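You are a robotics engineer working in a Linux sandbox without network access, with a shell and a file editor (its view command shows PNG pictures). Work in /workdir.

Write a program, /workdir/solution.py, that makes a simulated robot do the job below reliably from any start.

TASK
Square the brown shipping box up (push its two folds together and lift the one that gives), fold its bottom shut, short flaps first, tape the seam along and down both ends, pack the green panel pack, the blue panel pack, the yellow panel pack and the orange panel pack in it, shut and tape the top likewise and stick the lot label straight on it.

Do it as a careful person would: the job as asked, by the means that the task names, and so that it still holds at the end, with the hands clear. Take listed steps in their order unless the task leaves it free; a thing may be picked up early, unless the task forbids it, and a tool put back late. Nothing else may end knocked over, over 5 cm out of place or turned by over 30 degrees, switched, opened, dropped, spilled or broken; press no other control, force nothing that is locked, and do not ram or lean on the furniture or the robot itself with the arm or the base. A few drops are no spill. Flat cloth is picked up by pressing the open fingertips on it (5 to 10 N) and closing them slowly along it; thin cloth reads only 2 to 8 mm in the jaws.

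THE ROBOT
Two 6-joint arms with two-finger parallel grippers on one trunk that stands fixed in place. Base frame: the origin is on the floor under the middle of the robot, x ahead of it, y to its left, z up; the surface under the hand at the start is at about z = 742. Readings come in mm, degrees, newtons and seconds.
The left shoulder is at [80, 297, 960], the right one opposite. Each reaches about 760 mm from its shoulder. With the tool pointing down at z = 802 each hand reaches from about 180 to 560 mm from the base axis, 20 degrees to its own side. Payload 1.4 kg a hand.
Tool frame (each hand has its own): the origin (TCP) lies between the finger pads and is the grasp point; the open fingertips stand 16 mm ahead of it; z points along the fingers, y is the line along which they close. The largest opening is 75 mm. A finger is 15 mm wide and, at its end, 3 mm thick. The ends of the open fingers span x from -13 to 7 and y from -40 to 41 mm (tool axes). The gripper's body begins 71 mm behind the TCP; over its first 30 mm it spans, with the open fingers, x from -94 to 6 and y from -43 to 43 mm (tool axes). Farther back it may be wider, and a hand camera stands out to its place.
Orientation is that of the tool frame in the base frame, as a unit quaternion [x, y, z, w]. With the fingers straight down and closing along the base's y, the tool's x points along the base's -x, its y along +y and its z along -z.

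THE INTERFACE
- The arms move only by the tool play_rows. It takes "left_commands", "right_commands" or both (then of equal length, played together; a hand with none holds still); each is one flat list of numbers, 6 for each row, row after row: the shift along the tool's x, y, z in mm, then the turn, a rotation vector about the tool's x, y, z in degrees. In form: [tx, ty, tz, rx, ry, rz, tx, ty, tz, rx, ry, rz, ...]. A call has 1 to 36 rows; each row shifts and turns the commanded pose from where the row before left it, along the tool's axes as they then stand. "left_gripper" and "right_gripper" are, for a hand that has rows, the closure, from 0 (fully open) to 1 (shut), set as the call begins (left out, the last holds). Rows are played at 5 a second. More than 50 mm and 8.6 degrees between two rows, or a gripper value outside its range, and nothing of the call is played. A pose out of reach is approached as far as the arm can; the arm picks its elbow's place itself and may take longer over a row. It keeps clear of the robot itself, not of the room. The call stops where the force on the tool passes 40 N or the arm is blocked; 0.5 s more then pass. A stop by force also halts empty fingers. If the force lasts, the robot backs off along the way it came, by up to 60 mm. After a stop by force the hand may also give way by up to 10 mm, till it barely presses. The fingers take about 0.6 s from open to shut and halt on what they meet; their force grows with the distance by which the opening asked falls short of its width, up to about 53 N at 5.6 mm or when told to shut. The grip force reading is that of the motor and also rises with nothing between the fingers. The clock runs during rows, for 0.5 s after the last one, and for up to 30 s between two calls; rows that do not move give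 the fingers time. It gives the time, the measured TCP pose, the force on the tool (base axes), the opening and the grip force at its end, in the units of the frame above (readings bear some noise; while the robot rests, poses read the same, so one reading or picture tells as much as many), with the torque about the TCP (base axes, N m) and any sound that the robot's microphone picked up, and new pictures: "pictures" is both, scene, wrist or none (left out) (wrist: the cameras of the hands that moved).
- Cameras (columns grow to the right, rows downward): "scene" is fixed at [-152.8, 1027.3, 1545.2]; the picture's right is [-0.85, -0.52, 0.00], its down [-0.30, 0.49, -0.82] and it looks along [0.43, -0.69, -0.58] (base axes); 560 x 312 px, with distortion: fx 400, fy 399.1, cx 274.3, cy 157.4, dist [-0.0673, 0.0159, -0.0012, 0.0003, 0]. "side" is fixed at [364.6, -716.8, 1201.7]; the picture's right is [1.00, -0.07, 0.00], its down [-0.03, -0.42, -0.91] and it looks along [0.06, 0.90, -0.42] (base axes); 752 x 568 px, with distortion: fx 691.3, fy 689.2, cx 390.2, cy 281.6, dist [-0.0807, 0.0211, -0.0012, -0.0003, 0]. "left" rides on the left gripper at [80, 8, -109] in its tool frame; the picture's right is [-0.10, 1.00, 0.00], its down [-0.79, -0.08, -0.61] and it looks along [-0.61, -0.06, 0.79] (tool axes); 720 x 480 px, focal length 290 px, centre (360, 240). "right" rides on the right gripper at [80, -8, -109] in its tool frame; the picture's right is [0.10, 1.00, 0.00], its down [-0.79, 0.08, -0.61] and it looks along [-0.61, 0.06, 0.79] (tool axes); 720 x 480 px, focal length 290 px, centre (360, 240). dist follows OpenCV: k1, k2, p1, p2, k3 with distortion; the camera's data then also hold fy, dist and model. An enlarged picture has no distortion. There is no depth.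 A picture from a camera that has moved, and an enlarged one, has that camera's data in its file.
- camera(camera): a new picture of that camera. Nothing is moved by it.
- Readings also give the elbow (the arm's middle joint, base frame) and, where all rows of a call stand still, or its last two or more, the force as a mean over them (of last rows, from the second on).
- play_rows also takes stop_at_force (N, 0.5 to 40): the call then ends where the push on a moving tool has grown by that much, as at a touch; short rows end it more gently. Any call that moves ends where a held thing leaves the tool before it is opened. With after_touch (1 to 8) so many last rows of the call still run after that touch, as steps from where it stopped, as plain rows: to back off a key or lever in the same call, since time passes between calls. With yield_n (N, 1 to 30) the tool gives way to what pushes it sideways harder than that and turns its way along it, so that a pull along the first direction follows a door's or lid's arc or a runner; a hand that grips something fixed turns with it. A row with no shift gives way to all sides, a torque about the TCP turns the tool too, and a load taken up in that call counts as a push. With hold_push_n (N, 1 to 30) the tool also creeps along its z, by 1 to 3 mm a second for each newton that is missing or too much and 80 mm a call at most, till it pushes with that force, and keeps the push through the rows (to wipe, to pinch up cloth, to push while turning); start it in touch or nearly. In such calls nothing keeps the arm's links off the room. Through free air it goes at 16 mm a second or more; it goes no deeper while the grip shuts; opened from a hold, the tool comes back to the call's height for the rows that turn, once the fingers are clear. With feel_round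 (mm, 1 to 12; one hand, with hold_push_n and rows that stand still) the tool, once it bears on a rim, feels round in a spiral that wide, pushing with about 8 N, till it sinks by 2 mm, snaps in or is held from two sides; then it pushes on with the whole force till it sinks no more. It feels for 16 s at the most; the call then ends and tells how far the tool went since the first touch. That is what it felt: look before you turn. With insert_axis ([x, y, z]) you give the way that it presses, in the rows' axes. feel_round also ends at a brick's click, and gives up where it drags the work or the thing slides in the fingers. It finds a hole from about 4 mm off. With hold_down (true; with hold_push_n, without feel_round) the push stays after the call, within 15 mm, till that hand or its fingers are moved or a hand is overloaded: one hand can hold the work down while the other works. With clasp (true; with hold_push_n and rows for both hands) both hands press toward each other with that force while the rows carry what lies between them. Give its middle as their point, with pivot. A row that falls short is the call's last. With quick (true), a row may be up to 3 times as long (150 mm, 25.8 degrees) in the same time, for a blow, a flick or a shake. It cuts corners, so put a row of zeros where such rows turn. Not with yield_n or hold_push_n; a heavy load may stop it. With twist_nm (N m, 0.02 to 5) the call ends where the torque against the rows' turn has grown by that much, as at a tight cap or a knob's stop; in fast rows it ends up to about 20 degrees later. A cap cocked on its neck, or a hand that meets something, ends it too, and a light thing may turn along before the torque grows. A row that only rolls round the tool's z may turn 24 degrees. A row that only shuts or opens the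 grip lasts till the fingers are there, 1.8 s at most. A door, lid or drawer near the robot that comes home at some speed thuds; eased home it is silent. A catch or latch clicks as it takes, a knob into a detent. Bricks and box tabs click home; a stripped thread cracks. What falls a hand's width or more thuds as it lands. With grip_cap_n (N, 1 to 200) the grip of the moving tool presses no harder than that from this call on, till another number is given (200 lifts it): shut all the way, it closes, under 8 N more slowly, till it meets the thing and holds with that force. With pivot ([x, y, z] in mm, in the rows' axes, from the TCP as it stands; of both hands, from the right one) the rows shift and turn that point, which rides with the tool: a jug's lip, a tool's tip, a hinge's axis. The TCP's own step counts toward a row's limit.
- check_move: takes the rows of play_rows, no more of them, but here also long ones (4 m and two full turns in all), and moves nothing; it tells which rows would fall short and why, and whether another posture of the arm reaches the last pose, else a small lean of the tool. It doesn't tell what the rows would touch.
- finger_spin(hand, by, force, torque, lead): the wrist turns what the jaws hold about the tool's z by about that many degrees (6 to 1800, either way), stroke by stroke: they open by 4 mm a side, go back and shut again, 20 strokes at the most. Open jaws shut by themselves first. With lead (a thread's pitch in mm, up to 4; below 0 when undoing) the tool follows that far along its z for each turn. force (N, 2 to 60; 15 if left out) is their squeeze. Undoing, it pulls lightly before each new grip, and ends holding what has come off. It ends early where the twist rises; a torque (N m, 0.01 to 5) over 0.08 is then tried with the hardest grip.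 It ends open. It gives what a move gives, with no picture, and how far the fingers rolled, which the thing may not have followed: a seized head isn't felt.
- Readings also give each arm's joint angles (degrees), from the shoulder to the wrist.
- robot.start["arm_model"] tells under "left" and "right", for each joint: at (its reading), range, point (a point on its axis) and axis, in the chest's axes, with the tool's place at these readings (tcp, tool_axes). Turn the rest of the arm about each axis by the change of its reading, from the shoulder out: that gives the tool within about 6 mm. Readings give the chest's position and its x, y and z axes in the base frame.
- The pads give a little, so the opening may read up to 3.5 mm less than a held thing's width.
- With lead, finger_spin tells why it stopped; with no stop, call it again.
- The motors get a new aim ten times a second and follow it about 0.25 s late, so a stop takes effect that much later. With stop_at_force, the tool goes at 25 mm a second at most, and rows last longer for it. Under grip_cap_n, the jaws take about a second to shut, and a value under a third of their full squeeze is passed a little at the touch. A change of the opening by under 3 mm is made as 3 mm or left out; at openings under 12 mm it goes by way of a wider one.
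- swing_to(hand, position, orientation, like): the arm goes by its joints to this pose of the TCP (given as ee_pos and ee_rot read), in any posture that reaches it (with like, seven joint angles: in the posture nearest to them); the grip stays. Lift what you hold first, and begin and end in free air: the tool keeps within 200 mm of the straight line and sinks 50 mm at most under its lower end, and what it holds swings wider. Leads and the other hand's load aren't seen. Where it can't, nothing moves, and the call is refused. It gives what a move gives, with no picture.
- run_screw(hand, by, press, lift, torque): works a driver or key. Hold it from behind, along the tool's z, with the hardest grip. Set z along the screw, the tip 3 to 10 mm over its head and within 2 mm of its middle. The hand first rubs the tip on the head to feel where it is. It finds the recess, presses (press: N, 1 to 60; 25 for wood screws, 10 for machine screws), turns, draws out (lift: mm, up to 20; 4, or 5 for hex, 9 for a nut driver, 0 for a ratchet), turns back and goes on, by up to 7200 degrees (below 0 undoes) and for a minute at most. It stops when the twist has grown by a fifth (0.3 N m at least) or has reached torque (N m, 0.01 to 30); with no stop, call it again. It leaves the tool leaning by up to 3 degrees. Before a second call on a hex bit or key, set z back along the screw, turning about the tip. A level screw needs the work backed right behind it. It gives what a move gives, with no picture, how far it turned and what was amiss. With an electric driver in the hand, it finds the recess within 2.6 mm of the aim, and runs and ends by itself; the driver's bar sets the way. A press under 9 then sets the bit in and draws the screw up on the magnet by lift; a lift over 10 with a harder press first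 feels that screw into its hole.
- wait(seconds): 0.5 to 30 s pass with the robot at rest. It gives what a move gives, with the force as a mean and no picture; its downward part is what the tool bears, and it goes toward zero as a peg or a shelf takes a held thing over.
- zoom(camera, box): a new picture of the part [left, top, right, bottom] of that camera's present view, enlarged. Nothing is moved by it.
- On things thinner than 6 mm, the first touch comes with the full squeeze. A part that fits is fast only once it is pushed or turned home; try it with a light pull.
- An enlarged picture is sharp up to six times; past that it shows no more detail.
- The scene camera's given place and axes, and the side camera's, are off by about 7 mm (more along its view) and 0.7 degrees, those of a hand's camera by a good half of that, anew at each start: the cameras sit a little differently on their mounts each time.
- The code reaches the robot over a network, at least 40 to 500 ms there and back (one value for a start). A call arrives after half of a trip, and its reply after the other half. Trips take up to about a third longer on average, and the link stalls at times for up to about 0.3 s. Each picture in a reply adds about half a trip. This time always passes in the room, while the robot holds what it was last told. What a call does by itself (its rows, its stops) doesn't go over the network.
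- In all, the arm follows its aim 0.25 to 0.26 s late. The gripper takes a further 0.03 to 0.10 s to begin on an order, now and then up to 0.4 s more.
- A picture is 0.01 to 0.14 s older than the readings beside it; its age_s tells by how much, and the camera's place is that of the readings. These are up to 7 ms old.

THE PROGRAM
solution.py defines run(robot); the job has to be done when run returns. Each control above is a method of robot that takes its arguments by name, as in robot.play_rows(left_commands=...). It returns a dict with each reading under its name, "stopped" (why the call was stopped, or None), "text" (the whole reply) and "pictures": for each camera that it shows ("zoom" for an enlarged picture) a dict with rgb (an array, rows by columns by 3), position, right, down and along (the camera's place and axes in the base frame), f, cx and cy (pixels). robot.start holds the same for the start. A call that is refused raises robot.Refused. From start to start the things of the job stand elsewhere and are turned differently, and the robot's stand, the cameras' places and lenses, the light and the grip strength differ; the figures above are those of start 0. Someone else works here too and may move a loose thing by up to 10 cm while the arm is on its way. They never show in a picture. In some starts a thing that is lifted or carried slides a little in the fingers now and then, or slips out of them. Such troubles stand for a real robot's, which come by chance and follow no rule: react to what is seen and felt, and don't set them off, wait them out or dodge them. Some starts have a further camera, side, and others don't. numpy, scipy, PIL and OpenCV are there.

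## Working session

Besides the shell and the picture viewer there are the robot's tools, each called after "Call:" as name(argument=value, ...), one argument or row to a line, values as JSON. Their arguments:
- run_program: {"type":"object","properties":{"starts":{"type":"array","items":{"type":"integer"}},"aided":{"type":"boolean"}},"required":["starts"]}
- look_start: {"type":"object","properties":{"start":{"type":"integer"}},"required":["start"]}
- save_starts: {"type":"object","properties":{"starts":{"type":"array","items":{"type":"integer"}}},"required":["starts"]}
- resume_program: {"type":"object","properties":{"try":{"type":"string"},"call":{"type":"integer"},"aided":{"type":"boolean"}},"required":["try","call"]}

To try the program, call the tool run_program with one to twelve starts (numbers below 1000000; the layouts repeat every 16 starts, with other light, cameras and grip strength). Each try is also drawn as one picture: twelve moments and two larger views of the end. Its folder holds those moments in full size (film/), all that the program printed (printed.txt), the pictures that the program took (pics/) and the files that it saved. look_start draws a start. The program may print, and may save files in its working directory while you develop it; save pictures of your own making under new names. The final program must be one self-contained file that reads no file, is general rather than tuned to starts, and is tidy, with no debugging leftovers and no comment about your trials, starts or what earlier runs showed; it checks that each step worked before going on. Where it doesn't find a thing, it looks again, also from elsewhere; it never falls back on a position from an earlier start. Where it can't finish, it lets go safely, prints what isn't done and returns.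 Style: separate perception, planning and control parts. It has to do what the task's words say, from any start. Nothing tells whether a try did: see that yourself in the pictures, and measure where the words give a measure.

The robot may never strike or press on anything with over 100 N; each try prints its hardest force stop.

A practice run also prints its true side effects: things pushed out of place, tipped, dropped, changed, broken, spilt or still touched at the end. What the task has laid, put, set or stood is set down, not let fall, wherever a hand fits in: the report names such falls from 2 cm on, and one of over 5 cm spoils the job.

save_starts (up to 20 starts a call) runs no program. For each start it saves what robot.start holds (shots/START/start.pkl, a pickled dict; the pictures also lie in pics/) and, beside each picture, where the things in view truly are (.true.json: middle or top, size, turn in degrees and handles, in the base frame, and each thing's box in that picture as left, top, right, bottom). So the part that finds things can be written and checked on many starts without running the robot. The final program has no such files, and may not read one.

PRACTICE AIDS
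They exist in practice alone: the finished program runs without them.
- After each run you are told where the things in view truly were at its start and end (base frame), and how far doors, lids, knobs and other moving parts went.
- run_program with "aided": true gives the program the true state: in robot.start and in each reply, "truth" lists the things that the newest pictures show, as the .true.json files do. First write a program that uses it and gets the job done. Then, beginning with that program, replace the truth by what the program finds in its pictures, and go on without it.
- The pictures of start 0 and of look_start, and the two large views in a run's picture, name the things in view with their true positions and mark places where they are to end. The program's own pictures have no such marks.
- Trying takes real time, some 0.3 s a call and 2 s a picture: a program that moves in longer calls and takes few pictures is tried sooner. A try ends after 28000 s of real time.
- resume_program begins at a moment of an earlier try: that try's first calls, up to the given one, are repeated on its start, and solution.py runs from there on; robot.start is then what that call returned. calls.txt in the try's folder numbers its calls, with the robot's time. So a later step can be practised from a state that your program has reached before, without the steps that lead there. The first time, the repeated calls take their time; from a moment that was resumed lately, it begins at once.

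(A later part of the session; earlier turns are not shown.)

```bash
cd /workdir && ls && wc -l src/*.py && cat build.py && cat tools/dryall.sh && cat tools/dry.py && cat tools/dry_patch.py 2>/dev/null
```

```text
build.py
dev
old
pics
runs
shots
solution.py
src
start0
tools
view
   131 src/10_geometry.py
   105 src/20_arm.py
   126 src/25_things.py
    88 src/30_view.py
   192 src/40_calibration.py
   128 src/45_fitting.py
   124 src/47_scene.py
   264 src/55_strokes.py
   104 src/60_clearance.py
   278 src/65_planner.py
   184 src/70_control.py
   183 src/80_worker.py
   425 src/90_job.py
  2332 total
#!/usr/bin/env python3
# build.py final | [RUN_START:CALL | RUN_START@STEP ...] [first=N] [last=N] [extra files]
import sys,glob,pickle,os
src=''.join(open(f).read() for f in sorted(glob.glob('/workdir/src/*.py')))
out=os.environ.get('OUT','/workdir/solution.py')
if sys.argv[1:]!=['final']:
    opt=dict(first=None,last=99); R=None; extra=''
    for a in sys.argv[1:]:
        if '=' in a: opt[a.split('=')[0]]=int(a.split('=')[1])
        elif a.endswith('.py'): extra+=open(a).read()
        else:
            run,k=a.replace('@',':').split(':'); run,_,st=run.partition('_'); d=glob.glob(f'/workdir/runs/{int(run):03d}_start{st or "*"}')[0]
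            log=pickle.load(open(d+'/log.pkl','rb'))
            e=[x for x in log if (any(s.startswith(f'STEP {k} ') for s in x['say']) or x is log[-1] if '@' in a else x['n']==int(k))][0]
            R=dict(n=e['n'],truth=e['truth'],job=e['job'],step=e['step'],read={k:v for k,v in e.items() if k.startswith(('left','right','time','stopped'))})
            print('resume',os.path.basename(d),'call',e['n'],'step',e['step'])
    src+='\nimport pickle\nRESUME=pickle.loads(%r)\nFIRST,LAST=%r,%r\n'%(pickle.dumps(R),opt['first'],opt['last'])+open('/workdir/dev/harness.py').read()+extra
compile(src,'solution.py','exec'); open(out,'w').write(src)
#!/bin/bash
# dry-run layouts in two processes
L=${@:-0 1 2 3 4 5 6 7 8 9 10 11 12 13 14 15}
echo $L | tr ' ' '\n' | OMP_NUM_THREADS=1 OPENBLAS_NUM_THREADS=1 xargs -P2 -I{} sh -c 'python3 /workdir/tools/dry.py {} > /tmp/dry_{}.txt 2>&1'
for k in $L; do cat /tmp/dry_$k.txt | cut -c1-150 | awk '{k=$0; sub(/^\[[0-9]+\]/,"",k); if(!(k in s)){s[k]=1; print}}' | grep -v "persist:\|^\[[0-9]*\] \['" | tail -9; done
#!/usr/bin/env python3
# dry.py layout... : run solution.py against a kinematic mock (no physics, perception replaced by belief)
import sys,pickle,os,time,numpy as np
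from scipy.spatial.transform import Rotation
LAY=pickle.load(open('/workdir/tools/layouts.pkl','rb'))
def dry(k):
    F=os.environ.get('OUT','/workdir/solution.py')
    N={}; exec(compile(open(F).read(),F,'exec'),N); T=LAY[k]['truth']; Pose=N['Pose']; fp=N['flat_pose']
    class Mock:
        class Refused(Exception): pass
        def __init__(s):
            s.start=pickle.load(open(f'/workdir/shots/{116+(k-116)%16}/start.pkl','rb')); R=N.get('RESUME')
            s.pics=s.start['pictures']; s.r=dict(R['read'] if R else s.start); s.t=s.r['time']; s.held={}
            s.arms={h:N['Arm'](h) for h in N['HANDS']}
            s.p=N['thaw'](R['job']).rig.aim if R else {h:Pose(s.r[h+'_ee_pos'],Rotation.from_quat(s.r[h+'_ee_rot']).as_matrix()) for h in N['HANDS']}
        def out(s):
            for h,p in s.p.items():
                g=N['SPY'].job.rig; q=s.arms[h].inverse(p)[0]; f=(g.last[h] or N['Step'](None)).forces(g.loads[h])
                if f:
                    q0=q
                    for _ in range(3): q=q0+N['JOINT_GIVE']*g.arms[h].torques(q,f)
                    p=s.arms[h].forward(q)
                s.r.update({h+'_ee_pos':list(p.p),h+'_ee_rot':list(Rotation.from_matrix(p.R).as_quat()),h+'_joint angles':list(np.insert(q,2,0))})
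            s.r.update(time=round(s.t,1),stopped=None,text='',pictures=dict(s.pics,zoom=s.pics['left'])); s.r.pop('truth',None); return dict(s.r)
        def play_rows(s,**a):
            for h in s.p:
                rows=np.array(a.get(h+'_commands',[])).reshape(-1,6); worst=9
                if len(rows): n=len(rows)
                elif h+'_gripper' in a: print('gripper without rows')
                for r in rows:
                    assert np.linalg.norm(r[:3])<=50 and np.linalg.norm(r[3:])<=8.6,('row too long',r)
                    s.p[h]=s.p[h]@Pose(r[:3],N['from_rotvec'](r[3:]))
                    q,sp=s.arms[h].inverse(s.p[h]); m=min((q-N['JOINT_RANGE'][:,0]).min(),(N['JOINT_RANGE'][:,1]-q).min(),sp/2)
                    if m<worst: worst,wq=m,q
                if worst<-1: N['print']('UNREACH',h,round(worst,1),wq,sys._getframe(4).f_code.co_name,sys._getframe(5).f_code.co_name)
                if h+'_gripper' in a:
                    w=75*(1-a[h+'_gripper'])
                    if w==0 and 'grip_cap_n' in a: s.held[h]=45 if a['grip_cap_n']<100 else 22
                    elif w>s.held.get(h,0): s.held[h]=0
                    s.r[h+'_width']=max(w,s.held.get(h,0))
            s.t+=.2*n+.9; r=s.out(); g=N['SPY'].job.rig; g.reading=r
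            gap=N['apart'](g.spheres('left'),g.spheres('right'))
            if gap<0: N['print']('ARMS TOUCH',round(gap),sys._getframe(4).f_code.co_name,sys._getframe(5).f_code.co_name)
            return r
        def swing_to(s,hand,position,orientation,like=None):
            s.p[hand]=Pose(position,Rotation.from_quat(orientation).as_matrix()); return s.out()
        def __getattr__(s,n): return lambda **k: s.out()
    def true_pose(name):
        if 'seen' in LAY[k]: return fp(*LAY[k]['seen'][name])
        if name=='box': return fp(T['box']['centre'],T['box']['yaw'])
        if name=='tape gun': t=T.get('red tape gun') or LAY[0]['truth']['red tape gun']; return fp(t['handles'][0],t['yaw'])
        if name=='lot label': t=T['label feeder']; return fp(t['centre'],t['yaw'])@Pose((0,-38,0))
        t=T[name+' panel pack']; return fp(t['centre'],t['yaw'])
    def card(points):
        if 'card' in LAY[k]: p,R,half=LAY[k]['card']; return N['Block'](Pose(p,R),2*half)
        t=T.get('boxing leaflet',dict(centre=[720,60],yaw=-90,size=[420,193])); R=N['turn'](N['EZ'],t['yaw']+90); foot=np.array([*t['centre'][:2],740])-R[:,0]*t['size'][1]/2
        return N['Block'](Pose(foot,R@N['turn'](N['EY'],31)),(60,470,330),(28,0,165))
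    def cal(arms,views):
        for h,e in LAY[k].get('errors',{}).items(): arms[h].errors=e.copy()
        return np.zeros((0,3)),True
    N['calibrate_arms']=cal; N['find_card']=card; N['height_error']=lambda *a:0
    N['find_table']=lambda v:LAY[k].get('table',np.float32([[250,-700],[900,-700],[900,700],[250,700]]))
    N['recognise']=lambda t,v,*a:(t,N['Sighting'](t.pose or true_pose(t.name),t.shape.joints,1,500,.5))
    N['fit_shape']=lambda sh,v,g,*a,**k:N['Sighting'](g,sh.joints,1,500,.5)
    if os.path.exists('/workdir/tools/dry_patch.py'): exec(open('/workdir/tools/dry_patch.py').read(),N)
    d=f'/tmp/dry/000_start{k}'; os.makedirs(d,exist_ok=True); os.chdir(d); t=time.process_time(); print('== layout',k); m=Mock(); N['run'](m); print('   cpu',round(time.process_time()-t))
for k in sys.argv[1:]: dry(int(k))
```

```bash
cd /workdir && cat dev/harness.py && cat src/70_control.py
```

```text
# ---------------------------------------------------------------- development harness
import pickle, time, traceback, io, sys, zlib
np.set_printoptions(precision=1, suppress=True, linewidth=200)
class _P(pickle.Pickler):
    def persistent_id(s,o):
        if isinstance(o,Spy): return '<robot>'
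        if isinstance(o,dict) and 'left_ee_pos' in o: return '<reading>'
        if isinstance(o,View): return '<view>'
        n=getattr(o,'__name__',None) if callable(o) else None
        return n if n and globals().get(n) is o else None
def freeze(o):
    f=io.BytesIO(); _P(f).dump(o); return zlib.compress(f.getvalue())
def thaw(b,spy=None,reading=None):
    class U(pickle.Unpickler):
        def persistent_load(s,n): return spy if n=='<robot>' else reading if n=='<reading>' else None if n=='<view>' else globals()[n]
    return U(io.BytesIO(zlib.decompress(b))).load()
class Spy:
    def __init__(s,robot):
        s.r=robot; s.start=robot.start; s.Refused=robot.Refused; s.n=0; s.log=[]; s.truth={}; s.cpu=time.process_time(); s.job=None
        if RESUME: s.n=RESUME['n']; s.truth=RESUME['truth']
        s.note(robot.start,'start',{})
    def note(s,r,what,kw):
        for t in r.get('truth') or []:
            k=t['name'].replace('brown shipping ','')
            if s.truth.get(k)!=t: s.truth[k]=t
        e={k:v for k,v in {**(s.job.rig.reading if s.job and what in('camera','zoom') else {}),**r}.items() if k not in('truth','pictures','text','arm_model') and 'chest' not in k}
        f=sys._getframe(); where=[]
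        while f:
            if f.f_globals is globals() and f.f_code.co_name not in('note','f','run','persist','play','follow','move','sweep','<lambda>','w','<module>','<listcomp>'): where.append(f.f_code.co_name)
            f=f.f_back
        e.update(n=s.n,what=what,truth=dict(s.truth),fresh=[t['name'].replace('brown shipping ','') for t in r.get('truth') or []],args={k:(len(v)//6 if 'commands' in k else v) for k,v in kw.items()},where=where[::-1],say=[],views=[])
        s.log.append(e)
    def snap(s):
        if s.job: s.log[-1].update(job=freeze(s.job),step=s.step)
    def __getattr__(s,name):
        def f(**kw):
            cpu=time.process_time()-s.cpu
            if 'job' not in s.log[-1]: s.snap()
            r=getattr(s.r,name)(**kw); s.n+=1; s.note(r,name,kw); s.log[-1]['cpu']=cpu; s.cpu=time.process_time()
            return r
        return f
def say(*a): SPY.log[-1]['say'].append(' '.join(str(round(x,2) if isinstance(x,float) else x) for x in a))
def _tap(owner,name,after):
    old=owner[name] if isinstance(owner,dict) else getattr(owner,name)
    def w(*a,**k):
        r=old(*a,**k); after(r,*a,**k); return r
    owner.__setitem__(name,w) if isinstance(owner,dict) else setattr(owner,name,w)
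def _keep(r,v,picture,arm,q,opening,torques=0,screens=()):
    if type(SPY.r).__name__=='Mock': return
    jpg=cv2.imencode('.jpg',v.rgb,[cv2.IMWRITE_JPEG_QUALITY,93,cv2.IMWRITE_JPEG_SAMPLING_FACTOR,cv2.IMWRITE_JPEG_SAMPLING_FACTOR_444])[1]
    SPY.log[-1]['views'].append(dict(picture=dict(picture,rgb=jpg),hand=arm.hand,q=q,opening=opening,torques=torques,screens=np.float32(screens)))
def _print(*a): say('PRINT',*a); sys.stdout.write('[%d] %s\n'%(SPY.n,' '.join(map(str,a))[:130]))
def run(robot):
    global SPY, print
    SPY=spy=Spy(robot); print=_print
    _tap(View,'__init__',_keep)
    if robot.start.get('truth'): _tap(Rig,'look',lambda r,*a:spy.step and spy.camera(camera='scene'))
    _tap(globals(),'recognise',lambda r,t,*a,**k:say('see',t.name,*((r[1].pose.p,round(r[1].pose.yaw,1),r[1].joints,'share',float(r[1].share),'doubt',float(r[1].doubt)) if r else('NOT FOUND',))))
    _tap(globals(),'fit_shape',lambda r,*a,**k:sys._getframe(2).f_code.co_name.startswith(('confirm','check')) and say('conf',r.pose.p,round(r.pose.yaw,1),r.joints,'share',float(r.share),'doubt',float(r.doubt)))
    _tap(globals(),'need',lambda r,c,score,what,*a:say('need',what,float(score)))
    _tap(Rig,'overshoot',lambda r,g,h:say('overshoot',h,float(r)))
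    _tap(Worker,'check_load',lambda r,w,h:say('load',r.grip.p,to_rotvec(r.grip.R@DOWN.T)))
    job=thaw(RESUME['job'],spy,dict(RESUME['read'],text='')) if RESUME else Job(spy)
    spy.job=job; steps=job.steps(); spy.step=FIRST if FIRST is not None else RESUME['step'] if RESUME else 0
    try:
        if 'main' in globals(): return main(job)
        while spy.step<min(len(steps),LAST+1):
            say('STEP',spy.step,steps[spy.step][0]); spy.snap()
            job.persist(steps[spy.step][1]); spy.step+=1
        spy.snap()
        if spy.step==len(steps): job.finish()
        print('reached step',spy.step,'t',job.rig.reading['time'])
    except Exception as e:
        say(traceback.format_exc()[-1500:] if not isinstance(e,Failure) else '')
        print('EXC step',spy.step,repr(e)[:100]); print([f'{f.name}:{f.lineno}' for f in traceback.extract_tb(e.__traceback__)][-5:])
        if type(robot).__name__=='Mock' and not isinstance(e,Failure): raise
    finally:
        if 'job' not in spy.log[-1]: spy.snap()
        pickle.dump(spy.log,open('log.pkl','wb'))
# ======================================================================================
# Control: moving the hands
# ======================================================================================

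ROWS_PER_CALL = 36


class Rig:
    """Moves the hands by their true poses and keeps the latest readings."""

    def __init__(self, robot):
        self.robot, self.reading = robot, robot.start
        self.arms = {hand: Arm(hand) for hand in HANDS}
        self.aim = {hand: self.read_pose(hand) for hand in HANDS}
        self.last = dict.fromkeys(HANDS)
        self.loads = dict.fromkeys(HANDS)
        self.unsure = dict.fromkeys(HANDS, False)

    def read_pose(self, hand):
        return Pose(self.reading[hand + '_ee_pos'], Rotation.from_quat(self.reading[hand + '_ee_rot']).as_matrix())

    def angles(self, hand):
        return np.array(self.reading[hand + '_joint angles'])[[0, 1, 3, 4, 5, 6]]

    def asked(self, hand):
        return self.arms[hand].inverse(self.aim[hand])[0]

    def opening(self, hand):
        return self.reading[hand + '_width']

    def force(self, hand):
        return np.array(self.reading.get(hand + '_mean force') or self.reading[hand + '_force'])

    def torques(self, hand):
        """Outside torques on the joints, from how far the motors trail their command."""
        return np.clip((self.angles(hand) - self.asked(hand)) / JOINT_GIVE, -3, 3)

    def tool(self, hand):
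        """Where the tool truly is."""
        return self.arms[hand].correction(self.angles(hand), self.torques(hand)) @ self.read_pose(hand)

    def weight(self, hand):
        return Step(None).forces(self.loads[hand])

    def target(self, hand):
        """The true pose that the present command stands for."""
        return self.last[hand].pose if self.last[hand] else self.arms[hand].pose_at(self.asked(hand), self.weight(hand))

    def angles_for(self, hand, goal):
        step = as_step(goal)
        return self.arms[hand].angles_for(step.pose, step.forces(self.loads[hand]))

    def look(self, *hands):
        """New pictures from these hands' cameras, once they have come to rest."""
        self.play({hand: [self.aim[hand]] for hand in hands}, pictures='wrist')
        return [View(self.reading['pictures'][hand], self.arms[hand], self.angles(hand), self.opening(hand), self.torques(hand),
                     Body(self.arms[OTHER[hand]], self.opening(OTHER[hand])).spheres(self.angles(OTHER[hand]))) for hand in hands]

    def play(self, commands, openings=None, **options):
        """Plays commanded poses, one a row; tells whether a touch that was asked for ended them."""
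        count = max(map(len, commands.values()))
        commands = {hand: poses + poses[-1:] * (count - len(poses)) for hand, poses in commands.items()}
        for first in range(0, count, ROWS_PER_CALL):
            parts = {hand: [self.aim[hand]] + poses[first:first + ROWS_PER_CALL] for hand, poses in commands.items()}
            arguments = {hand + '_gripper': 1 - float(mm) / WIDEST for hand, mm in (openings or {}).items() if mm is not None}
            for hand, poses in parts.items():
                steps = [a.inv() @ b for a, b in zip(poses, poses[1:])]
                arguments[hand + '_commands'] = [float(x) for step in steps for x in (*step.p, *to_rotvec(step.R))]
            self.reading = self.robot.play_rows(**arguments, **options)
            self.aim.update({hand: poses[-1] for hand, poses in parts.items()})
            short = [hand for hand in parts if self.reading['stopped'] or hand + ' hand out of reach' in self.reading['text']]
            for hand in short:
                self.aim[hand], self.last[hand], self.unsure[hand] = self.aim_after_stop(hand, parts[hand]), None, True
                if re.search(hand + ' hand.*left the tool', self.reading['stopped'] or ''):
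                    self.loads[hand] = None
            if short and self.reading['stopped'] and 'stop_at_force' in options:
                return True
            if short:
                raise Setback('a move was ' + (self.reading['stopped'] or 'out of reach').split(';')[0])
        return False

    def aim_after_stop(self, hand, poses):
        """A touch leaves the command on the rows' line, as far along as the tool got; other stops leave it at the tool."""
        if not self.reading['stopped']:
            arm, q = self.arms[hand], self.angles(hand)
            return arm.forward(q - JOINT_GIVE * arm.torques(q, self.weight(hand)))
        if 'now the measured one' in self.reading['stopped']:
            return self.read_pose(hand)
        named = re.search(r'row (\d+)', self.reading['stopped'])
        last = min(int(named.group(1)), len(poses) - 1) if named else len(poses) - 1
        first = max(last - 3, 0) if named else 0
        line = [poses[i].blend(poses[i + 1], part) for i in range(first, last) for part in np.linspace(0, 1, 11)]
        now = self.read_pose(hand)
        return min(line[::-1] or poses[:1], key=lambda pose: np.hypot(*(pose.gap(now) * vec(1, 3))))

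    def resync(self, hand):
        """In free air: makes the robot's commanded pose the known one again."""
        aim = self.aim[hand]
        self.reading = self.robot.swing_to(hand=hand, position=aim.p.tolist(), orientation=Rotation.from_matrix(aim.R).as_quat().tolist(),
                                           like=list(self.reading[hand + '_joint angles']))
        self.unsure[hand] = False

    def follow(self, paths, openings=None, step=30, spin=6, rest=0, **options):
        """Leads the hands through their waypoints together, `step` mm and `spin` degrees a row at most."""
        at = {hand: self.last[hand] or Step(self.target(hand)) for hand in paths}
        drift = {hand: self.asked(hand) - self.angles_for(hand, at[hand])[0] for hand in paths}
        commands = {hand: [] for hand in paths}
        for i in range(max(map(len, paths.values()))):
            to = {hand: as_step(path[min(i, len(path) - 1)]) for hand, path in paths.items()}
            count = 1
            for hand in paths:
                now, then = (commands[hand] or [self.aim[hand]])[-1], self.arms[hand].forward(self.angles_for(hand, to[hand])[0])
                count = max(count, int(np.ceil(np.max(now.gap(then) / vec(step, spin)))))
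            for hand in paths:
                for part in np.arange(1, count + 1) / count:
                    q = self.angles_for(hand, at[hand].blend(to[hand], part))[0] + drift[hand] * (1 - part) * (i == 0)
                    commands[hand].append(self.arms[hand].forward(q))
            at = to
        self.last.update(at)
        return self.play({hand: poses + poses[-1:] * rest for hand, poses in commands.items()}, openings, **options)

    def move(self, hand, *waypoints, **options):
        return self.follow({hand: waypoints}, **options)

    def shift(self, hand, by, **options):
        return self.move(hand, self.target(hand).moved(by), **options)

    def grip(self, hand, opening, rows=3, **options):
        self.play({hand: [self.aim[hand]] * rows}, {hand: opening}, **options)

    def overshoot(self, hand):
        """How far the pressing point of the tool lies beyond its intended place, along its push."""
        step = self.last[hand]
        return (self.tool(hand) @ step.at - step.pose @ step.at) @ unit(step.push)

    def sweep(self, routes, openings=None, pace=1.0):
        """Leads the arms by their joints through lists of joint angles."""
        commands = {}
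        for hand, route in routes.items():
            if self.unsure[hand]:
                self.resync(hand)
            arm = self.arms[hand]
            commands[hand], at, self.last[hand] = [], self.asked(hand), None
            for q in route:
                probe = [arm.forward(at + (q - at) * part) for part in np.linspace(0, 1, 21)]
                count = int(np.ceil(max(1, 20 * np.max([a.gap(b) / vec(42, 8) / pace for a, b in zip(probe, probe[1:])]))))
                commands[hand] += [arm.forward(at + (q - at) * (k + 1) / count) for k in range(count)]
                commands[hand] += commands[hand][-1:] * (q is not route[-1])
                at = q
        self.play(commands, openings)

    def body(self, hand, opening=None):
        return Body(self.arms[hand], self.opening(hand) if opening is None else opening, self.loads[hand] and self.loads[hand].spheres)

    def spheres(self, hand):
        return self.body(hand).spheres(self.angles(hand))

    def travel(self, hand, goal, blocks, opening=None):
        """Takes a hand through free air to a pose, clear of the blocks and of the other arm."""
        arm, pose, space = self.arms[hand], as_step(goal).pose, Space(blocks, self.spheres(OTHER[hand]))
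        ends = arm.angles_for(self.target(hand))[0], arm.angles_for(pose)[0]
        before = self.opening(hand)
        after = before if opening is None else opening
        tight = abs(after - before) > 8 and min(space.clearance(self.body(hand, max(before, after)), q) for q in ends) < 12
        if tight and after < before:
            self.grip(hand, after, 2)
        route = find_route(self.body(hand, min(before, after) if tight else max(before, after)), space, *ends)
        route = [q - JOINT_GIVE * arm.torques(q, self.weight(hand)) for q in route[:-1]] + [self.angles_for(hand, pose)[0]]
        self.sweep({hand: route}, None if tight else {hand: opening}, .7 if self.loads[hand] else 1)
        if self.tool(hand).gap(pose)[0] > 25:
            raise Setback('something holds the %s arm back' % hand)
        if tight and after > before:
            self.grip(hand, after, 2)

    def settle(self, hand, tolerance=1.0):
        """Nudges a resting hand until it is truly where it was sent."""
        goal = self.target(hand)
        for _ in range(2):
            tool, target = self.tool(hand), self.target(hand)
            if not tolerance < np.max(tool.gap(goal) / vec(1, .7)) < 10:
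                break
            self.move(hand, Pose(target.p + goal.p - tool.p, goal.R @ tool.R.T @ target.R))
```

```bash
cd /workdir && cat src/80_worker.py
```

```text
# ======================================================================================
# Control: looking, picking up and setting down
# ======================================================================================

ATTEMPTS = 4


def moved_much(before, after, distance=10, angle=6):
    return (before.gap(after) > vec(distance, angle)).any()


class Worker:
    """The robot's basic skills."""

    def __init__(self, robot):
        self.rig, self.scene = Rig(robot), Scene()
        self.plan = Planner(self.rig.arms, self.scene)

    def persist(self, action, *arguments):
        """Does something, backing off and starting anew after each setback."""
        for attempt in range(ATTEMPTS):
            try:
                if attempt:
                    self.recover()
                return action(*arguments)
            except Setback as setback:
                if attempt == ATTEMPTS - 1:
                    raise
                print('Trying again: %s.' % setback)

    def recover(self):
        """Takes the hands off whatever they touch, and sets a pack or the gun back where it was taken from."""
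        rig, paths = self.rig, {}
        for hand in HANDS:
            tool = rig.tool(hand)
            ways = [tool.moved(EZ * up - tool.R[:, 2] * back) for up, back in ((15, 35), (35, 10), (0, 35), (0, 15), (0, 0))]
            motions = [Motion(hand, [way], rig.opening(hand), rig.loads[hand]) for way in ways]
            paths[hand] = [tool] + self.plan.choose(motions, self.plan.space(spheres=rig.spheres(OTHER[hand])))[0].steps
        rig.follow(paths, step=10)
        for hand, load in rig.loads.items():
            if load and load.thing.name in MOVABLE:
                if rig.opening(hand) < 12:
                    rig.loads[hand] = None
                else:
                    self.set_down(hand, load.thing.source)

    def go(self, hand, goal, opening=None, then=()):
        """Takes a hand to a pose; the other hand first makes way for that and for the waypoints that follow."""
        rig, other = self.rig, OTHER[hand]
        there = self.plan.swept([Motion(hand, [goal, *then], WIDEST, rig.loads[hand])])
        pressing = rig.last[other] and rig.last[other].push.any()
        if not pressing and not rig.loads[other] and apart(there, rig.spheres(other)) < (30 if then else 5):
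            rig.travel(other, self.rest_pose(other), self.scene.blocks())
        rig.travel(hand, goal, self.scene.blocks(), opening)

    def rest_pose(self, hand):
        return self.rig.arms[hand].forward(vec(*SURVEY_POSTURES[0]))

    def perform(self, motions, step=10):
        """Brings both hands to the box and leads them through their motions together."""
        for motion in motions:
            self.go(motion.hand, motion.steps[0], motion.opening)
        self.confirm_box()
        self.rig.follow({motion.hand: motion.steps[1:] for motion in motions}, step=step)

    # ---- looking

    def look_around(self, aside=0):
        """Views of the whole table from both hands."""
        rig, views = self.rig, []
        for posture in np.array(SURVEY_POSTURES, float) - (aside, 0, 0, 0, 0, aside):
            for hand in HANDS:
                pose = rig.arms[hand].forward(posture)
                space = self.plan.space(spheres=rig.spheres(OTHER[hand]))
                if not rig.loads[hand] and self.plan.rate(Motion(hand, [pose], WIDEST), space=space) > -30 \
                        and space.clearance(rig.body(hand, WIDEST), posture) > 10:
                    rig.travel(hand, rig.arms[hand].pose_at(posture), self.scene.blocks(), WIDEST)
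                    views += rig.look(hand)
        return views

    def note(self, name, views):
        """Updates a thing's place from these views; gives the thing if they show it."""
        found = recognise(self.scene[name], views) if views else None
        if not found:
            return None
        thing, sighting = found
        thing.joints = sighting.joints
        return self.scene.put(thing, at_height(sighting.pose, thing.z))

    def find(self, name, views=()):
        """Finds a thing in these views, or else by looking around from several places."""
        thing = self.note(name, views) or self.note(name, self.look_around()) or self.note(name, self.look_around(25))
        if not thing:
            raise Setback('the %s is not to be seen' % title(name))
        return thing

    def watch_box(self, bearings=(-60, 60)):
        """Views of the box from each free hand."""
        middle = self.scene['box'].blocks()[0].pose.p
        hands = [hand for hand in HANDS if not self.rig.loads[hand]]
        for hand in hands:
            space = self.plan.space(spheres=self.rig.spheres(OTHER[hand]))
            self.go(hand, self.plan.viewpoint(hand, middle, bearings[HANDS.index(hand)], space), WIDEST)
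        return self.rig.look(*hands)

    def see_box(self, form=None, pose=None):
        """Looks at the box, which is expected to have this form and pose."""
        self.scene.put(form or self.scene['box'], pose or self.scene['box'].pose)
        return self.find('box', self.watch_box())

    def confirm_box(self):
        """A last look from where the hands are, to make sure that the box and the things round it are where they expect them."""
        box, views = self.scene['box'], self.rig.look(*HANDS)
        sighting = fit_shape(Shape(box.shape.layers, box.joints, box.shape.spreads), views, box.pose)
        if sighting.share < .5 or sighting.sound() and moved_much(box.pose, sighting.pose, 12):
            self.note('box', views)
            raise Setback('the box has moved')
        if self.keep_track(views):
            raise Setback('something has been moved')

    def keep_track(self, views):
        """Notes the packs and the gun where these views show them shifted; tells whether any is."""
        things = [thing for name, thing in self.scene.items() if name in MOVABLE and thing.pose]
        places = [(thing, moved_to(thing, views)) for thing in things]
        return any([self.scene.put(thing, place) for thing, place in places if place])

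    # ---- picking up and setting down

    def locate(self, name):
        return self.scene[name] if self.scene[name].pose else self.find(name)

    def take(self, hand, name, choose_grip):
        """Grips a thing where a last look from above finds it, and lifts it."""
        rig, thing, (opening, force) = self.rig, self.locate(name), HANDLING[name]
        for _ in range(ATTEMPTS):
            grip, expected = choose_grip(thing), thing.pose
            above = [(expected @ grip).moved(EZ * height) for height in (HOVER, 55)]
            above = need(*self.plan.choose([Motion(hand, [pose]) for pose in above], None), 'reach the %s' % title(name), -6).steps[0].pose
            self.go(hand, above, opening)
            views = rig.look(hand)
            thing = self.find(name, views)
            if not self.keep_track(views) and not moved_much(expected, thing.pose) and not moved_much(above, rig.target(hand)):
                break
        else:
            raise Setback('the %s does not stay put' % title(name))
        tool = thing.pose @ grip
        rig.move(hand, tool.moved(EZ * 40), tool, step=12)
        rig.settle(hand)
        rig.grip(hand, 0, 5, grip_cap_n=force)
        if abs(rig.opening(hand) - thing.bulk[0][0][1] + 1) > 6 or rig.tool(hand).gap(tool)[0] > 10:
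            rig.grip(hand, opening, grip_cap_n=200)
            rig.move(hand, above)
            raise Setback('the grip on the %s missed' % title(name))
        rig.loads[hand], thing.source, thing.pose = Load(thing, grip), thing.pose, None
        rig.move(hand, tool.moved(EZ * 55), step=9)

    def check_load(self, hand):
        """Sees how the held thing lies between the fingers."""
        rig, load = self.rig, self.rig.loads[hand]
        view, = rig.look(hand)
        sighting = fit_shape(load.thing.shape, [view], view.tool @ load.grip.inv(), IN_FINGERS)
        if sighting.share > .35:
            rig.loads[hand] = Load(load.thing, sighting.pose.inv() @ view.tool)
        return rig.loads[hand]

    def release(self, hand, opening):
        self.rig.last[hand], self.rig.loads[hand] = Step(self.rig.target(hand)), None
        self.rig.shift(hand, 0 * EZ)
        self.rig.grip(hand, opening, grip_cap_n=200)

    def set_down(self, hand, place):
        """Sets the held thing down on the table, and sees that it lies there."""
        rig, thing = self.rig, self.rig.loads[hand].thing
        self.go(hand, (place @ rig.loads[hand].grip).moved(EZ * 55))
        tool = place @ self.check_load(hand).grip
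        rig.move(hand, tool.moved(EZ * 40), tool.moved(EZ * 8), step=10)
        rig.move(hand, tool.moved(-EZ), step=4)
        self.release(hand, HANDLING[thing.name][0])
        self.scene.put(thing, place)
        rig.move(hand, tool.moved(EZ * 55), step=15)
        return self.find(thing.name, rig.look(hand))
```

```bash
cd /workdir && cat src/90_job.py
```

```text
# ======================================================================================
# Control: the job
# ======================================================================================


class Job(Worker):
    """The steps of the job; each one looks before it acts and checks what it has done."""

    def __init__(self, robot):
        super().__init__(robot)
        self.spot = self.room = self.gun_home = None
        self.packed = []

    def steps(self):
        return [('look the table over', self.survey), ('square the box up', self.square), ('stand it bottom up', self.stand_up),
                ('fold the bottom shut', self.fold_bottom), ('tape the bottom', self.tape), ('turn the box upright', self.flip),
                *[('pack the %s panel pack' % colour, partial(self.pack, colour)) for colour in PACK_COLOURS],
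                ('fold the top shut', self.fold_top), ('tape the top', self.tape), ('put the tape gun back', self.return_gun),
                ('stick the lot label on', self.label), ('take the hands clear', self.finish)]

    # ---- getting ready

    def calibrate(self):
        """Measures both arms' errors by viewing the still scene from many postures; gives the scene's points."""
        rig, postures = self.rig, np.array(CALIBRATION_POSTURES, float)
        for hand in sorted(HANDS, key=lambda hand: -SIDE[hand] * rig.tool(hand).p[1]):
            rig.arms[hand].errors[:] = 0
            rig.travel(hand, rig.arms[hand].forward(postures[0]), self.scene.blocks(), WIDEST)
        views = []
        for posture in postures:
            rig.sweep({hand: [posture] for hand in HANDS})
            views += rig.look(*HANDS)
        points, sound = calibrate_arms(rig.arms, views)
        if not sound:
            raise Setback('the arms could not be calibrated')
        return points

    def survey(self):
        self.scene.fixed = FURNITURE + [find_card(self.calibrate()), NOT_YET_SEEN[1]]
        views = self.look_around()
        for name in self.scene:
            self.find(name, views)
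        error = height_error(self.scene, views)
        for arm in self.rig.arms.values():
            arm.errors[8] -= error
        for view in views:
            view.place()
        for name in self.scene:
            self.note(name, views)
        self.scene.fixed, self.scene.table = self.scene.fixed[:-1], find_table(views)
        self.spot, self.room = self.plan.work_spot()
        self.gun_home = self.scene['tape gun'].pose

    def hand_for(self, colour):
        return 'left' if self.locate(colour).pose.p[1] > self.spot.p[1] else 'right'

    def take_pack(self, hand, colour, tilts):
        self.take(hand, colour, lambda thing: need(*self.plan.pack_grip(thing, hand, tilts), 'grip the %s' % title(colour), -10))

    def move_pack(self, colour, room):
        """Sets a pack down out of the way, where it is easy to pick up."""
        hand = self.hand_for(colour)
        self.take_pack(hand, colour, (0, 12, 25, 40))
        load = self.rig.loads[hand]
        grips = [load.grip, Pose(load.grip.p, axes(-EZ, load.grip.R[:, 0] * EX))]
        self.set_down(hand, self.plan.parking(load.thing, hand, grips, room, range(0, 360, 45)))

    def make_room(self, room):
        for name in self.plan.in_the_way(room):
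            self.persist(self.turn_gun if name == 'tape gun' else partial(self.move_pack, name), np.vstack([room, self.room]))

    # ---- squaring the box up

    def square(self):
        """Opens the flat box and works its corners till they stay square."""
        box = self.see_box(sleeve(self.scene['box'].joints[0]))
        for height in (-1, -2.3, .2, -1.6, -.4, -3, -1, -2, 0):
            box, shift = self.lay_sleeve_out(box)
            if box.joints[0] < 5:
                self.part_folds(box.pose, height)
                box = self.see_box(sleeve(12))
            else:
                self.raise_fold(box.pose, box.joints[0], shift)
                box = self.see_box(sleeve(88), box.pose @ Pose(EX * shift))
            if box.joints[0] > 82:
                return
        raise Failure('the box does not open')

    def lay_sleeve_out(self, box):
        """Draws the flat box to where both hands reach its folds, and clears the room round it."""
        for may_drag in (True, True, False):
            goal, shift, room = self.plan.squaring_plan(box.pose, self.spot, may_drag and box.joints[0] < 5)
            self.make_room(room)
            if goal is box.pose:
                return box, shift
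            self.perform([Motion(hand, dragging_path(box.pose, goal, hand)) for hand in HANDS], 7)
            box = self.see_box(pose=goal)

    def part_folds(self, flat, height):
        """Pushes the folds together, harder and harder, and lifts the right one; that takes a push right on its crease."""
        rig = self.rig
        for hand, step in fold_pinch(flat, 2, 0, 12).items():
            self.go(hand, step.moved(EZ * 30), 0)
        self.confirm_box()
        height += self.feel_height(flat)

        def pinch(*how):
            left, right = fold_pinch(flat, *how).values()
            return {'left': [left], 'right': [right.moved(EZ * height)]}

        def closing():
            return sum(rig.overshoot(hand) for hand in HANDS)
        rig.follow(pinch(2, 0, 12), step=7)
        rig.settle('right', .7)
        for force in (1, 5):
            rig.follow(pinch(2, force), step=4)
        slack = closing()
        for force in (8, 11, 14, 17, 20) if slack < 18 else ():
            rig.follow(pinch(30, force), step=4)
            if closing() > np.clip(slack, -4, 8) - 7:
                rig.follow(together([fold_raising(flat, angle, fold_lift) for angle in (50, 62)]), step=7)
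                break
        rig.follow(together([fold_pinch(flat, 30, 2), fold_pinch(flat, 12, 0, 12)]), step=8)
        rig.follow({hand: [rig.target(hand).moved(EZ * 40)] for hand in HANDS})

    def feel_height(self, flat):
        """How much higher than expected the right fingertip finds the flat box's top."""
        rig = self.rig
        top = [fold_lift(flat @ Pose((-165, 0, 4.5 + above)), 2, -EZ * force) for above, force in ((20, 0), (0, 0), (0, 4))]
        rig.move('right', top[0])
        rig.move('right', *top[1:], step=6, rest=1)
        error = np.clip(-rig.overshoot('right'), -6, 6)
        rig.move('right', top[0], fold_pinch(flat, 2, 0, 12)['right'].moved(EZ * 25))
        return error

    def raise_fold(self, flat, angle, shift):
        """Raises the right fold and bends the corners past square, so that they spring back to it."""
        strokes = squaring_strokes(flat, shift, angle)
        for hand, opening in zip(HANDS, (0, HOOK_OPENING)):
            self.go(hand, strokes['ready'][hand][0], opening)
        self.confirm_box()
        for name, stroke in strokes.items():
            self.rig.follow(stroke, step=14 if name == 'leave' else 8, rest=4 * (name == 'bend'))

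    def stand_up(self):
        tube = self.see_box()
        if self.plan.both(self.plan.roll, tube.pose, self.spot, *MOVABLE)[1] < 0:
            goal = self.plan.rolling_start(tube.pose, self.spot)
            self.move_box(self.plan.align, goal, 'turn the sleeve')
            self.see_box(pose=goal)
        self.move_box(self.plan.roll, self.spot, 'stand the box up')
        self.see_box(standing_box(UPTURNED_RIM), at_height(self.spot, UPTURNED_RIM))

    def move_box(self, way, goal, what):
        motions = need(*self.plan.both(way, self.scene['box'].pose, goal, *MOVABLE), what, -6)
        self.make_room(np.vstack([self.plan.swept(motions), self.room]))
        self.perform(motions)

    def turn_box(self, yaw, tolerance):
        """Turns the standing box on the spot with a fingertip at each of two opposite corners."""
        for _ in range(ATTEMPTS):
            box = self.scene['box'].pose
            if abs(wrap(yaw - box.yaw)) < tolerance:
                return
            across = level((yaw + box.yaw) / 2 + 90)
            goal = flat_pose(box.p + across * np.clip((self.spot.p - box.p) @ across, -15, 15), yaw)
            motions, score = self.plan.both(self.plan.spin, box, goal)
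            if score < 8:
                motions, score = max((motions, score), self.plan.both(self.plan.spin, box, flat_pose(box.p, yaw), ends=True),
                                     key=lambda plan: plan[1])
            self.perform(need(motions, score, 'turn the box'))
            self.see_box(pose=goal)

    def flip(self):
        self.turn_box(facing_robot(*self.see_box().pose.p[:2]).yaw, 4)
        self.move_box(self.plan.flip, self.spot, 'turn the box over')
        box = self.see_box(standing_box(UPRIGHT_RIM), at_height(self.spot, UPRIGHT_RIM)).pose
        if (tape_contrasts(at_height(box, UPTURNED_RIM), self.rig.look(*HANDS))[:9] > 3 * TAPE_CONTRAST).all():
            self.scene.put(standing_box(UPTURNED_RIM, 90, 90), at_height(box, UPTURNED_RIM))
            raise Setback('the box has not turned over')

    # ---- folding flaps

    def crease(self, box, hands, start, top):
        """Bends short flaps far down into the box, so that they spring back to about level."""
        rig = self.rig
        rig.follow({hand: [short_flap(box, hand, a, force=np.clip((a - start) / 5, 0, 4.5) if start < 90 else 4.5)
                           for a in [*range(start, top, 10), top]] for hand in hands}, step=10, rest=3)
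        rig.follow({hand: [short_flap(box, hand, a) for a in range(top - 10, 55, -10)]
                    + [short_flap(box, hand, 55, 60), short_flap(box, hand, 10, 100)] for hand in hands}, step=14)

    def fold_long(self, box, hands):
        """Folds long flaps down, the near one ahead, pressing as hard as each crease asks; tells whether they went."""
        rig, at = self.rig, partial(long_flap, box.pose)
        angles = {hand: box.joints[4 if hand == 'left' else 3] for hand in hands}
        forces = dict.fromkeys(hands, 5.5)
        for hand in hands:
            self.go(hand, at(hand, angles[hand] - 10, 0, 95), FLAP_OPENING[hand])
        rig.follow({hand: [at(hand, angles[hand] - 10)] for hand in hands}, step=10)
        for _ in range(20):
            limits = {'left': angles.get('right', 90) / 1.3 if angles.get('right', 90) < 80 else 90, 'right': angles.get('left', 90) * 1.3}
            aims = {hand: min(angles[hand] + 13, limits[hand] + 13, 90) for hand in hands}
            rig.follow({hand: [at(hand, aims[hand], forces[hand])] for hand in hands}, step=8)
            for hand in hands:
                lag = -rig.overshoot(hand)
                angles[hand], forces[hand] = aims[hand] - lag, forces[hand] + lag / 7
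            if max(angles[hand] - aims[hand] for hand in hands) > 30 or max(forces.values()) > 13:
                break
            if min(angles.values()) > 75:
                rig.follow({hand: [at(hand, 90, forces[hand] + 1)] for hand in hands}, step=8, rest=2)
                return True
        rig.follow({hand: [at(hand, min(aims[hand], 45), radius=80), at(hand, 0, radius=110)] for hand in hands}, step=12)
        return False

    def let_flaps_go(self, box):
        self.rig.follow({hand: [long_flap(box, hand, a, max(0, a - 48) / 7) for a in range(90, 29, -10)]
                         + [long_flap(box, hand, 30, 0, 95, 70)] for hand in HANDS}, step=10)
        if self.see_box(standing_box(box.p[2], 80, 48)).joints[3:].min() < 35:
            raise Setback('a long flap has not stayed folded')

    def fold_bottom(self):
        box = self.see_box()
        if box.joints[3:].max() < 20:
            for hand in HANDS:
                self.go(hand, short_flap(box.pose, hand, -30, 55), 0)
            self.confirm_box()
            self.crease(box.pose, HANDS, -10, 166)
            box = self.see_box(standing_box(UPTURNED_RIM, 85, 0))
        if not self.fold_long(box, HANDS):
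            raise Setback('the long flaps are blocked')
        self.let_flaps_go(box.pose)

    def fold_top(self):
        """The packs leave room to crease the right short flap only; the left one is held down till a long flap covers it."""
        rig, box = self.rig, self.see_box()
        at = {'left': partial(short_flap, box.pose, 'left', aside=28), 'right': partial(short_flap, box.pose, 'right')}
        short_first = box.joints[3:].max() < 20
        if short_first:
            for hand in HANDS:
                self.go(hand, at[hand](-30, 55), 0)
            self.confirm_box()
            rig.follow({hand: [at[hand](a, force=np.clip(a / 5, 0, 4.5)) for a in range(-10, 91, 10)] for hand in HANDS}, step=10)
            rig.move('left', at['left'](96, 40, 5, 19), at['left'](96, 40, 14, 19), step=8)
            self.crease(box.pose, ['right'], 100, 166)
            rig.move('left', at['left'](96, 40, 0, 25), at['left'](96, 60, 0, 30), at['left'](96, 60, 19, 30), step=8)
        if not self.fold_long(box, ['right']):
            raise Setback('the near flap is blocked')
        rig.move('right', *[long_flap(box.pose, 'right', 90, force, 38, 17) for force in (8, 19)], step=8)
        if short_first:
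            rig.move('left', at['left'](90, 60, 0, 30), at['left'](60, 80, 0, 30), at['left'](10, 110), step=12)
        if not self.fold_long(box, ['left']):
            raise Setback('the far flap is blocked')
        self.let_flaps_go(box.pose)

    # ---- packing

    def pack(self, colour):
        rig, hand = self.rig, self.hand_for(colour)
        if self.plan.pack_grip(self.scene[colour], hand, (0,))[1] < 0:
            self.move_pack(colour, self.room)
        self.take_pack(hand, colour, (0,))
        box = self.see_box().pose
        x, y, layer = PACK_SLOTS[len(self.packed)]
        slot = x, y, MAT_Z + 2 * BOARD + layer * self.packed[-2].bulk[0][0][2] if layer else MAT_Z + 2 * BOARD

        def way_in():
            return need(*self.plan.packing(box, hand, self.check_load(hand), slot), 'reach into the box').steps
        entry, *inside = way_in()
        self.go(hand, entry, then=inside)
        *way, low, standing = way_in()
        rig.move(hand, *way, step=12)
        rig.settle(hand)
        rig.move(hand, low, step=9)
        rig.move(hand, standing, step=4)
        thing, place = rig.loads[hand].thing, rig.tool(hand) @ rig.loads[hand].grip.inv()
        if rig.tool(hand).p[2] - standing.pose.p[2] > 15:
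            rig.move(hand, *way[::-1], step=12)
            raise Setback('the %s does not go down' % title(colour))
        self.release(hand, rig.opening(hand) + 9)
        rig.move(hand, *way[::-1], step=15)
        if not shows_pack(*rig.look(hand), thing, place):
            raise Setback('the %s is not seen in the box' % title(colour))
        self.packed.append(self.scene.pop(colour))

    # ---- taping

    def turn_gun(self, room):
        """Lays the gun out of the way, turned so that the wrist can take it in its working grip."""
        self.take('right', 'tape gun', lambda gun: CARRY_GRIP)
        self.set_down('right', self.plan.parking(self.scene['tape gun'], 'right', [CARRY_GRIP, WORK_GRIP], room, (76, 90, 104, -76, -90, -104)))

    def tape(self):
        self.see_box()
        self.turn_box(TAPING_YAW, 7)
        gun = self.locate('tape gun')
        if self.plan.gripping(gun, gun.pose, 'right', WORK_GRIP) < 3:
            self.persist(self.turn_gun, self.room)
        self.take('right', 'tape gun', lambda gun: WORK_GRIP)
        self.rig.shift('right', EZ * 90, step=15)
        box = self.see_box().pose
        self.lay_tape(box)
        self.set_down('right', gun.source)
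        views = self.watch_box((box.yaw - 10, box.yaw + 140))
        box = self.find('box', views)
        if box.joints[3:].min() < 78 or (tape_contrasts(box.pose, views) < TAPE_CONTRAST).any():
            raise Setback('the tape does not run all along the seam and down both ends')

    def lay_tape(self, box):
        """Rolls tape up the right end, along the seam and down the left end, while the left hand holds the flaps and the box."""
        rig = self.rig
        steady = need(*self.plan.steadying(box, rig.loads['right']), 'hold the box for taping').steps
        self.go('left', seam_hold(box, 80), WIDEST)
        rig.move('left', seam_hold(box, 45), seam_hold(box, 30, 11), seam_hold(box, 0, 11), step=8, rest=2)
        rig.grip('left', 30)
        self.scene.put(standing_box(box.p[2], 90, 90, 10), box)
        self.go('right', taping_strokes(box, rig.loads['right'].grip)['ready'][0])
        strokes = taping_strokes(box, self.check_load('right').grip)
        self.roll_on(strokes['up'])
        self.roll_on(strokes['over'])
        rig.move('left', seam_hold(box), seam_hold(box, 30), step=12)
        self.go('left', steady[0], 0)
        rig.move('left', *steady[1:], step=8)
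        rig.move('right', *strokes['along'], step=8)
        self.roll_on(strokes['down'] + strokes['cut'])
        rig.move('left', *steady[1::-1], step=12)
        rig.travel('left', self.rest_pose('left'), self.scene.blocks())
        rig.move('right', *strokes['off'], step=14)

    def roll_on(self, stroke):
        """Presses the roller on where the stroke begins to press, and shifts the rest to where the surface is felt to be."""
        rig = self.rig
        pressed = next(k for k, step in enumerate(stroke) if step.push.any()) + 2
        rig.move('right', *stroke[:pressed], step=8)
        felt = unit(stroke[pressed].push) * np.clip(rig.overshoot('right'), -5, 15)
        rig.move('right', *[step.moved(felt) for step in stroke[pressed:]], step=8)

    def return_gun(self):
        if moved_much(self.gun_home, self.locate('tape gun').pose, 15, 8):
            self.take('right', 'tape gun', lambda gun: CARRY_GRIP)
            if moved_much(self.gun_home, self.set_down('right', self.gun_home).pose, 25, 12):
                raise Setback('the tape gun does not lie where it lay')

    # ---- labelling

    def label(self):
        rig, box = self.rig, self.see_box().pose
        if not rig.loads['left']:
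            self.peel_label(box)
        place = need(*self.plan.label_place(box, rig.loads['left'].grip), 'lay the label on')
        self.hold_label_over(place)
        self.press_label_on(place)
        views = self.watch_box()
        stuck = fit_shape(self.scene['lot label'].shape, views, place)
        if not stuck.sound() or abs(wrap(stuck.pose.yaw - self.find('box', views).pose.yaw, 90)) > 8:
            raise Failure('the label does not lie straight on the box')

    def peel_label(self, box):
        rig, where = self.rig, self.scene['lot label'].pose.p
        self.go('left', self.plan.viewpoint('left', where, heading(outward('left', where)), self.plan.space(), 230, 62), WIDEST)
        label = self.find('lot label', rig.look('left'))
        grip = need(*self.plan.label_pinch(label, box), 'take the label')
        pinch = label.pose @ grip
        self.go('left', pinch @ Pose(-EZ * 40), 22)
        rig.settle('left')
        rig.move('left', pinch, step=8)
        rig.settle('left')
        rig.grip('left', 0)
        rig.move('left', *[pinch.moved(label.pose.R @ way) for way in ((0, -15, 10), (0, -25, 35))], step=5)
        rig.shift('left', EZ * 35, step=10)
        rig.loads['left'] = Load(label, grip)

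    def hold_label_over(self, place):
        """Brings the label over its place, and squares it to the box as the right camera sees it."""
        rig, label = self.rig, self.scene['lot label']
        self.go('left', (place @ rig.loads['left'].grip).moved(EZ * 60))
        for _ in range(2):
            rig.move('left', (place @ rig.loads['left'].grip).moved(EZ * 36), step=8)
            rig.settle('left')
            seen = flattened_label(label, rig.look('right'), place.moved(EZ * 36))
            if not seen:
                rig.loads['left'] = None
                raise Setback('the label is not in the fingers')
            rig.loads['left'] = Load(label, seen.inv() @ place.moved(EZ * 36) @ rig.loads['left'].grip)

    def press_label_on(self, place):
        rig, laid = self.rig, place @ self.rig.loads['left'].grip
        rig.move('left', laid.moved(EZ * 36), laid.moved(EZ * 4), step=4)
        rig.loads['left'] = None
        R = need(*self.plan.dabbing(place, rig.spheres('left')), 'press the label on', -15)
        first = label_dab(place, R, 25)
        self.go('right', first[0], 0)
        rig.move('right', *first[1:4], step=8)
        rig.grip('left', 8)
        back = -unit(laid.R[:, 2] * (1, 1, 0))
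        rig.move('left', laid.moved(back * 15 + EZ * 4), step=4)
        rig.move('left', laid.moved(back * 45 + EZ * 4), laid.moved(back * 60 + EZ * 40), step=10)
        self.go('left', self.rest_pose('left'))
        rig.move('right', *first[4:], *label_dab(place, R, 0), *label_dab(place, R, -30), step=8)

    def finish(self):
        for hand in HANDS:
            self.go(hand, self.rest_pose(hand))

    def give_up(self):
        """Sets down what the hands hold and takes them out of the way."""
        self.recover()
        if self.rig.loads['left']:
            self.go('left', (self.scene['lot label'].pose @ self.rig.loads['left'].grip).moved(EZ * 15))
            self.release('left', 22)
        self.finish()


def run(robot):
    job = Job(robot)
    steps = job.steps()
    try:
        while steps:
            job.persist(steps[0][1])
            steps.pop(0)
    except Failure as failure:
        print('Stopped because %s. Not done: %s.' % (failure, '; '.join(name for name, _ in steps)))
        try:
            job.persist(job.give_up)
        except Failure as failure:
            print('The hands could not be cleared because %s.' % failure)
```

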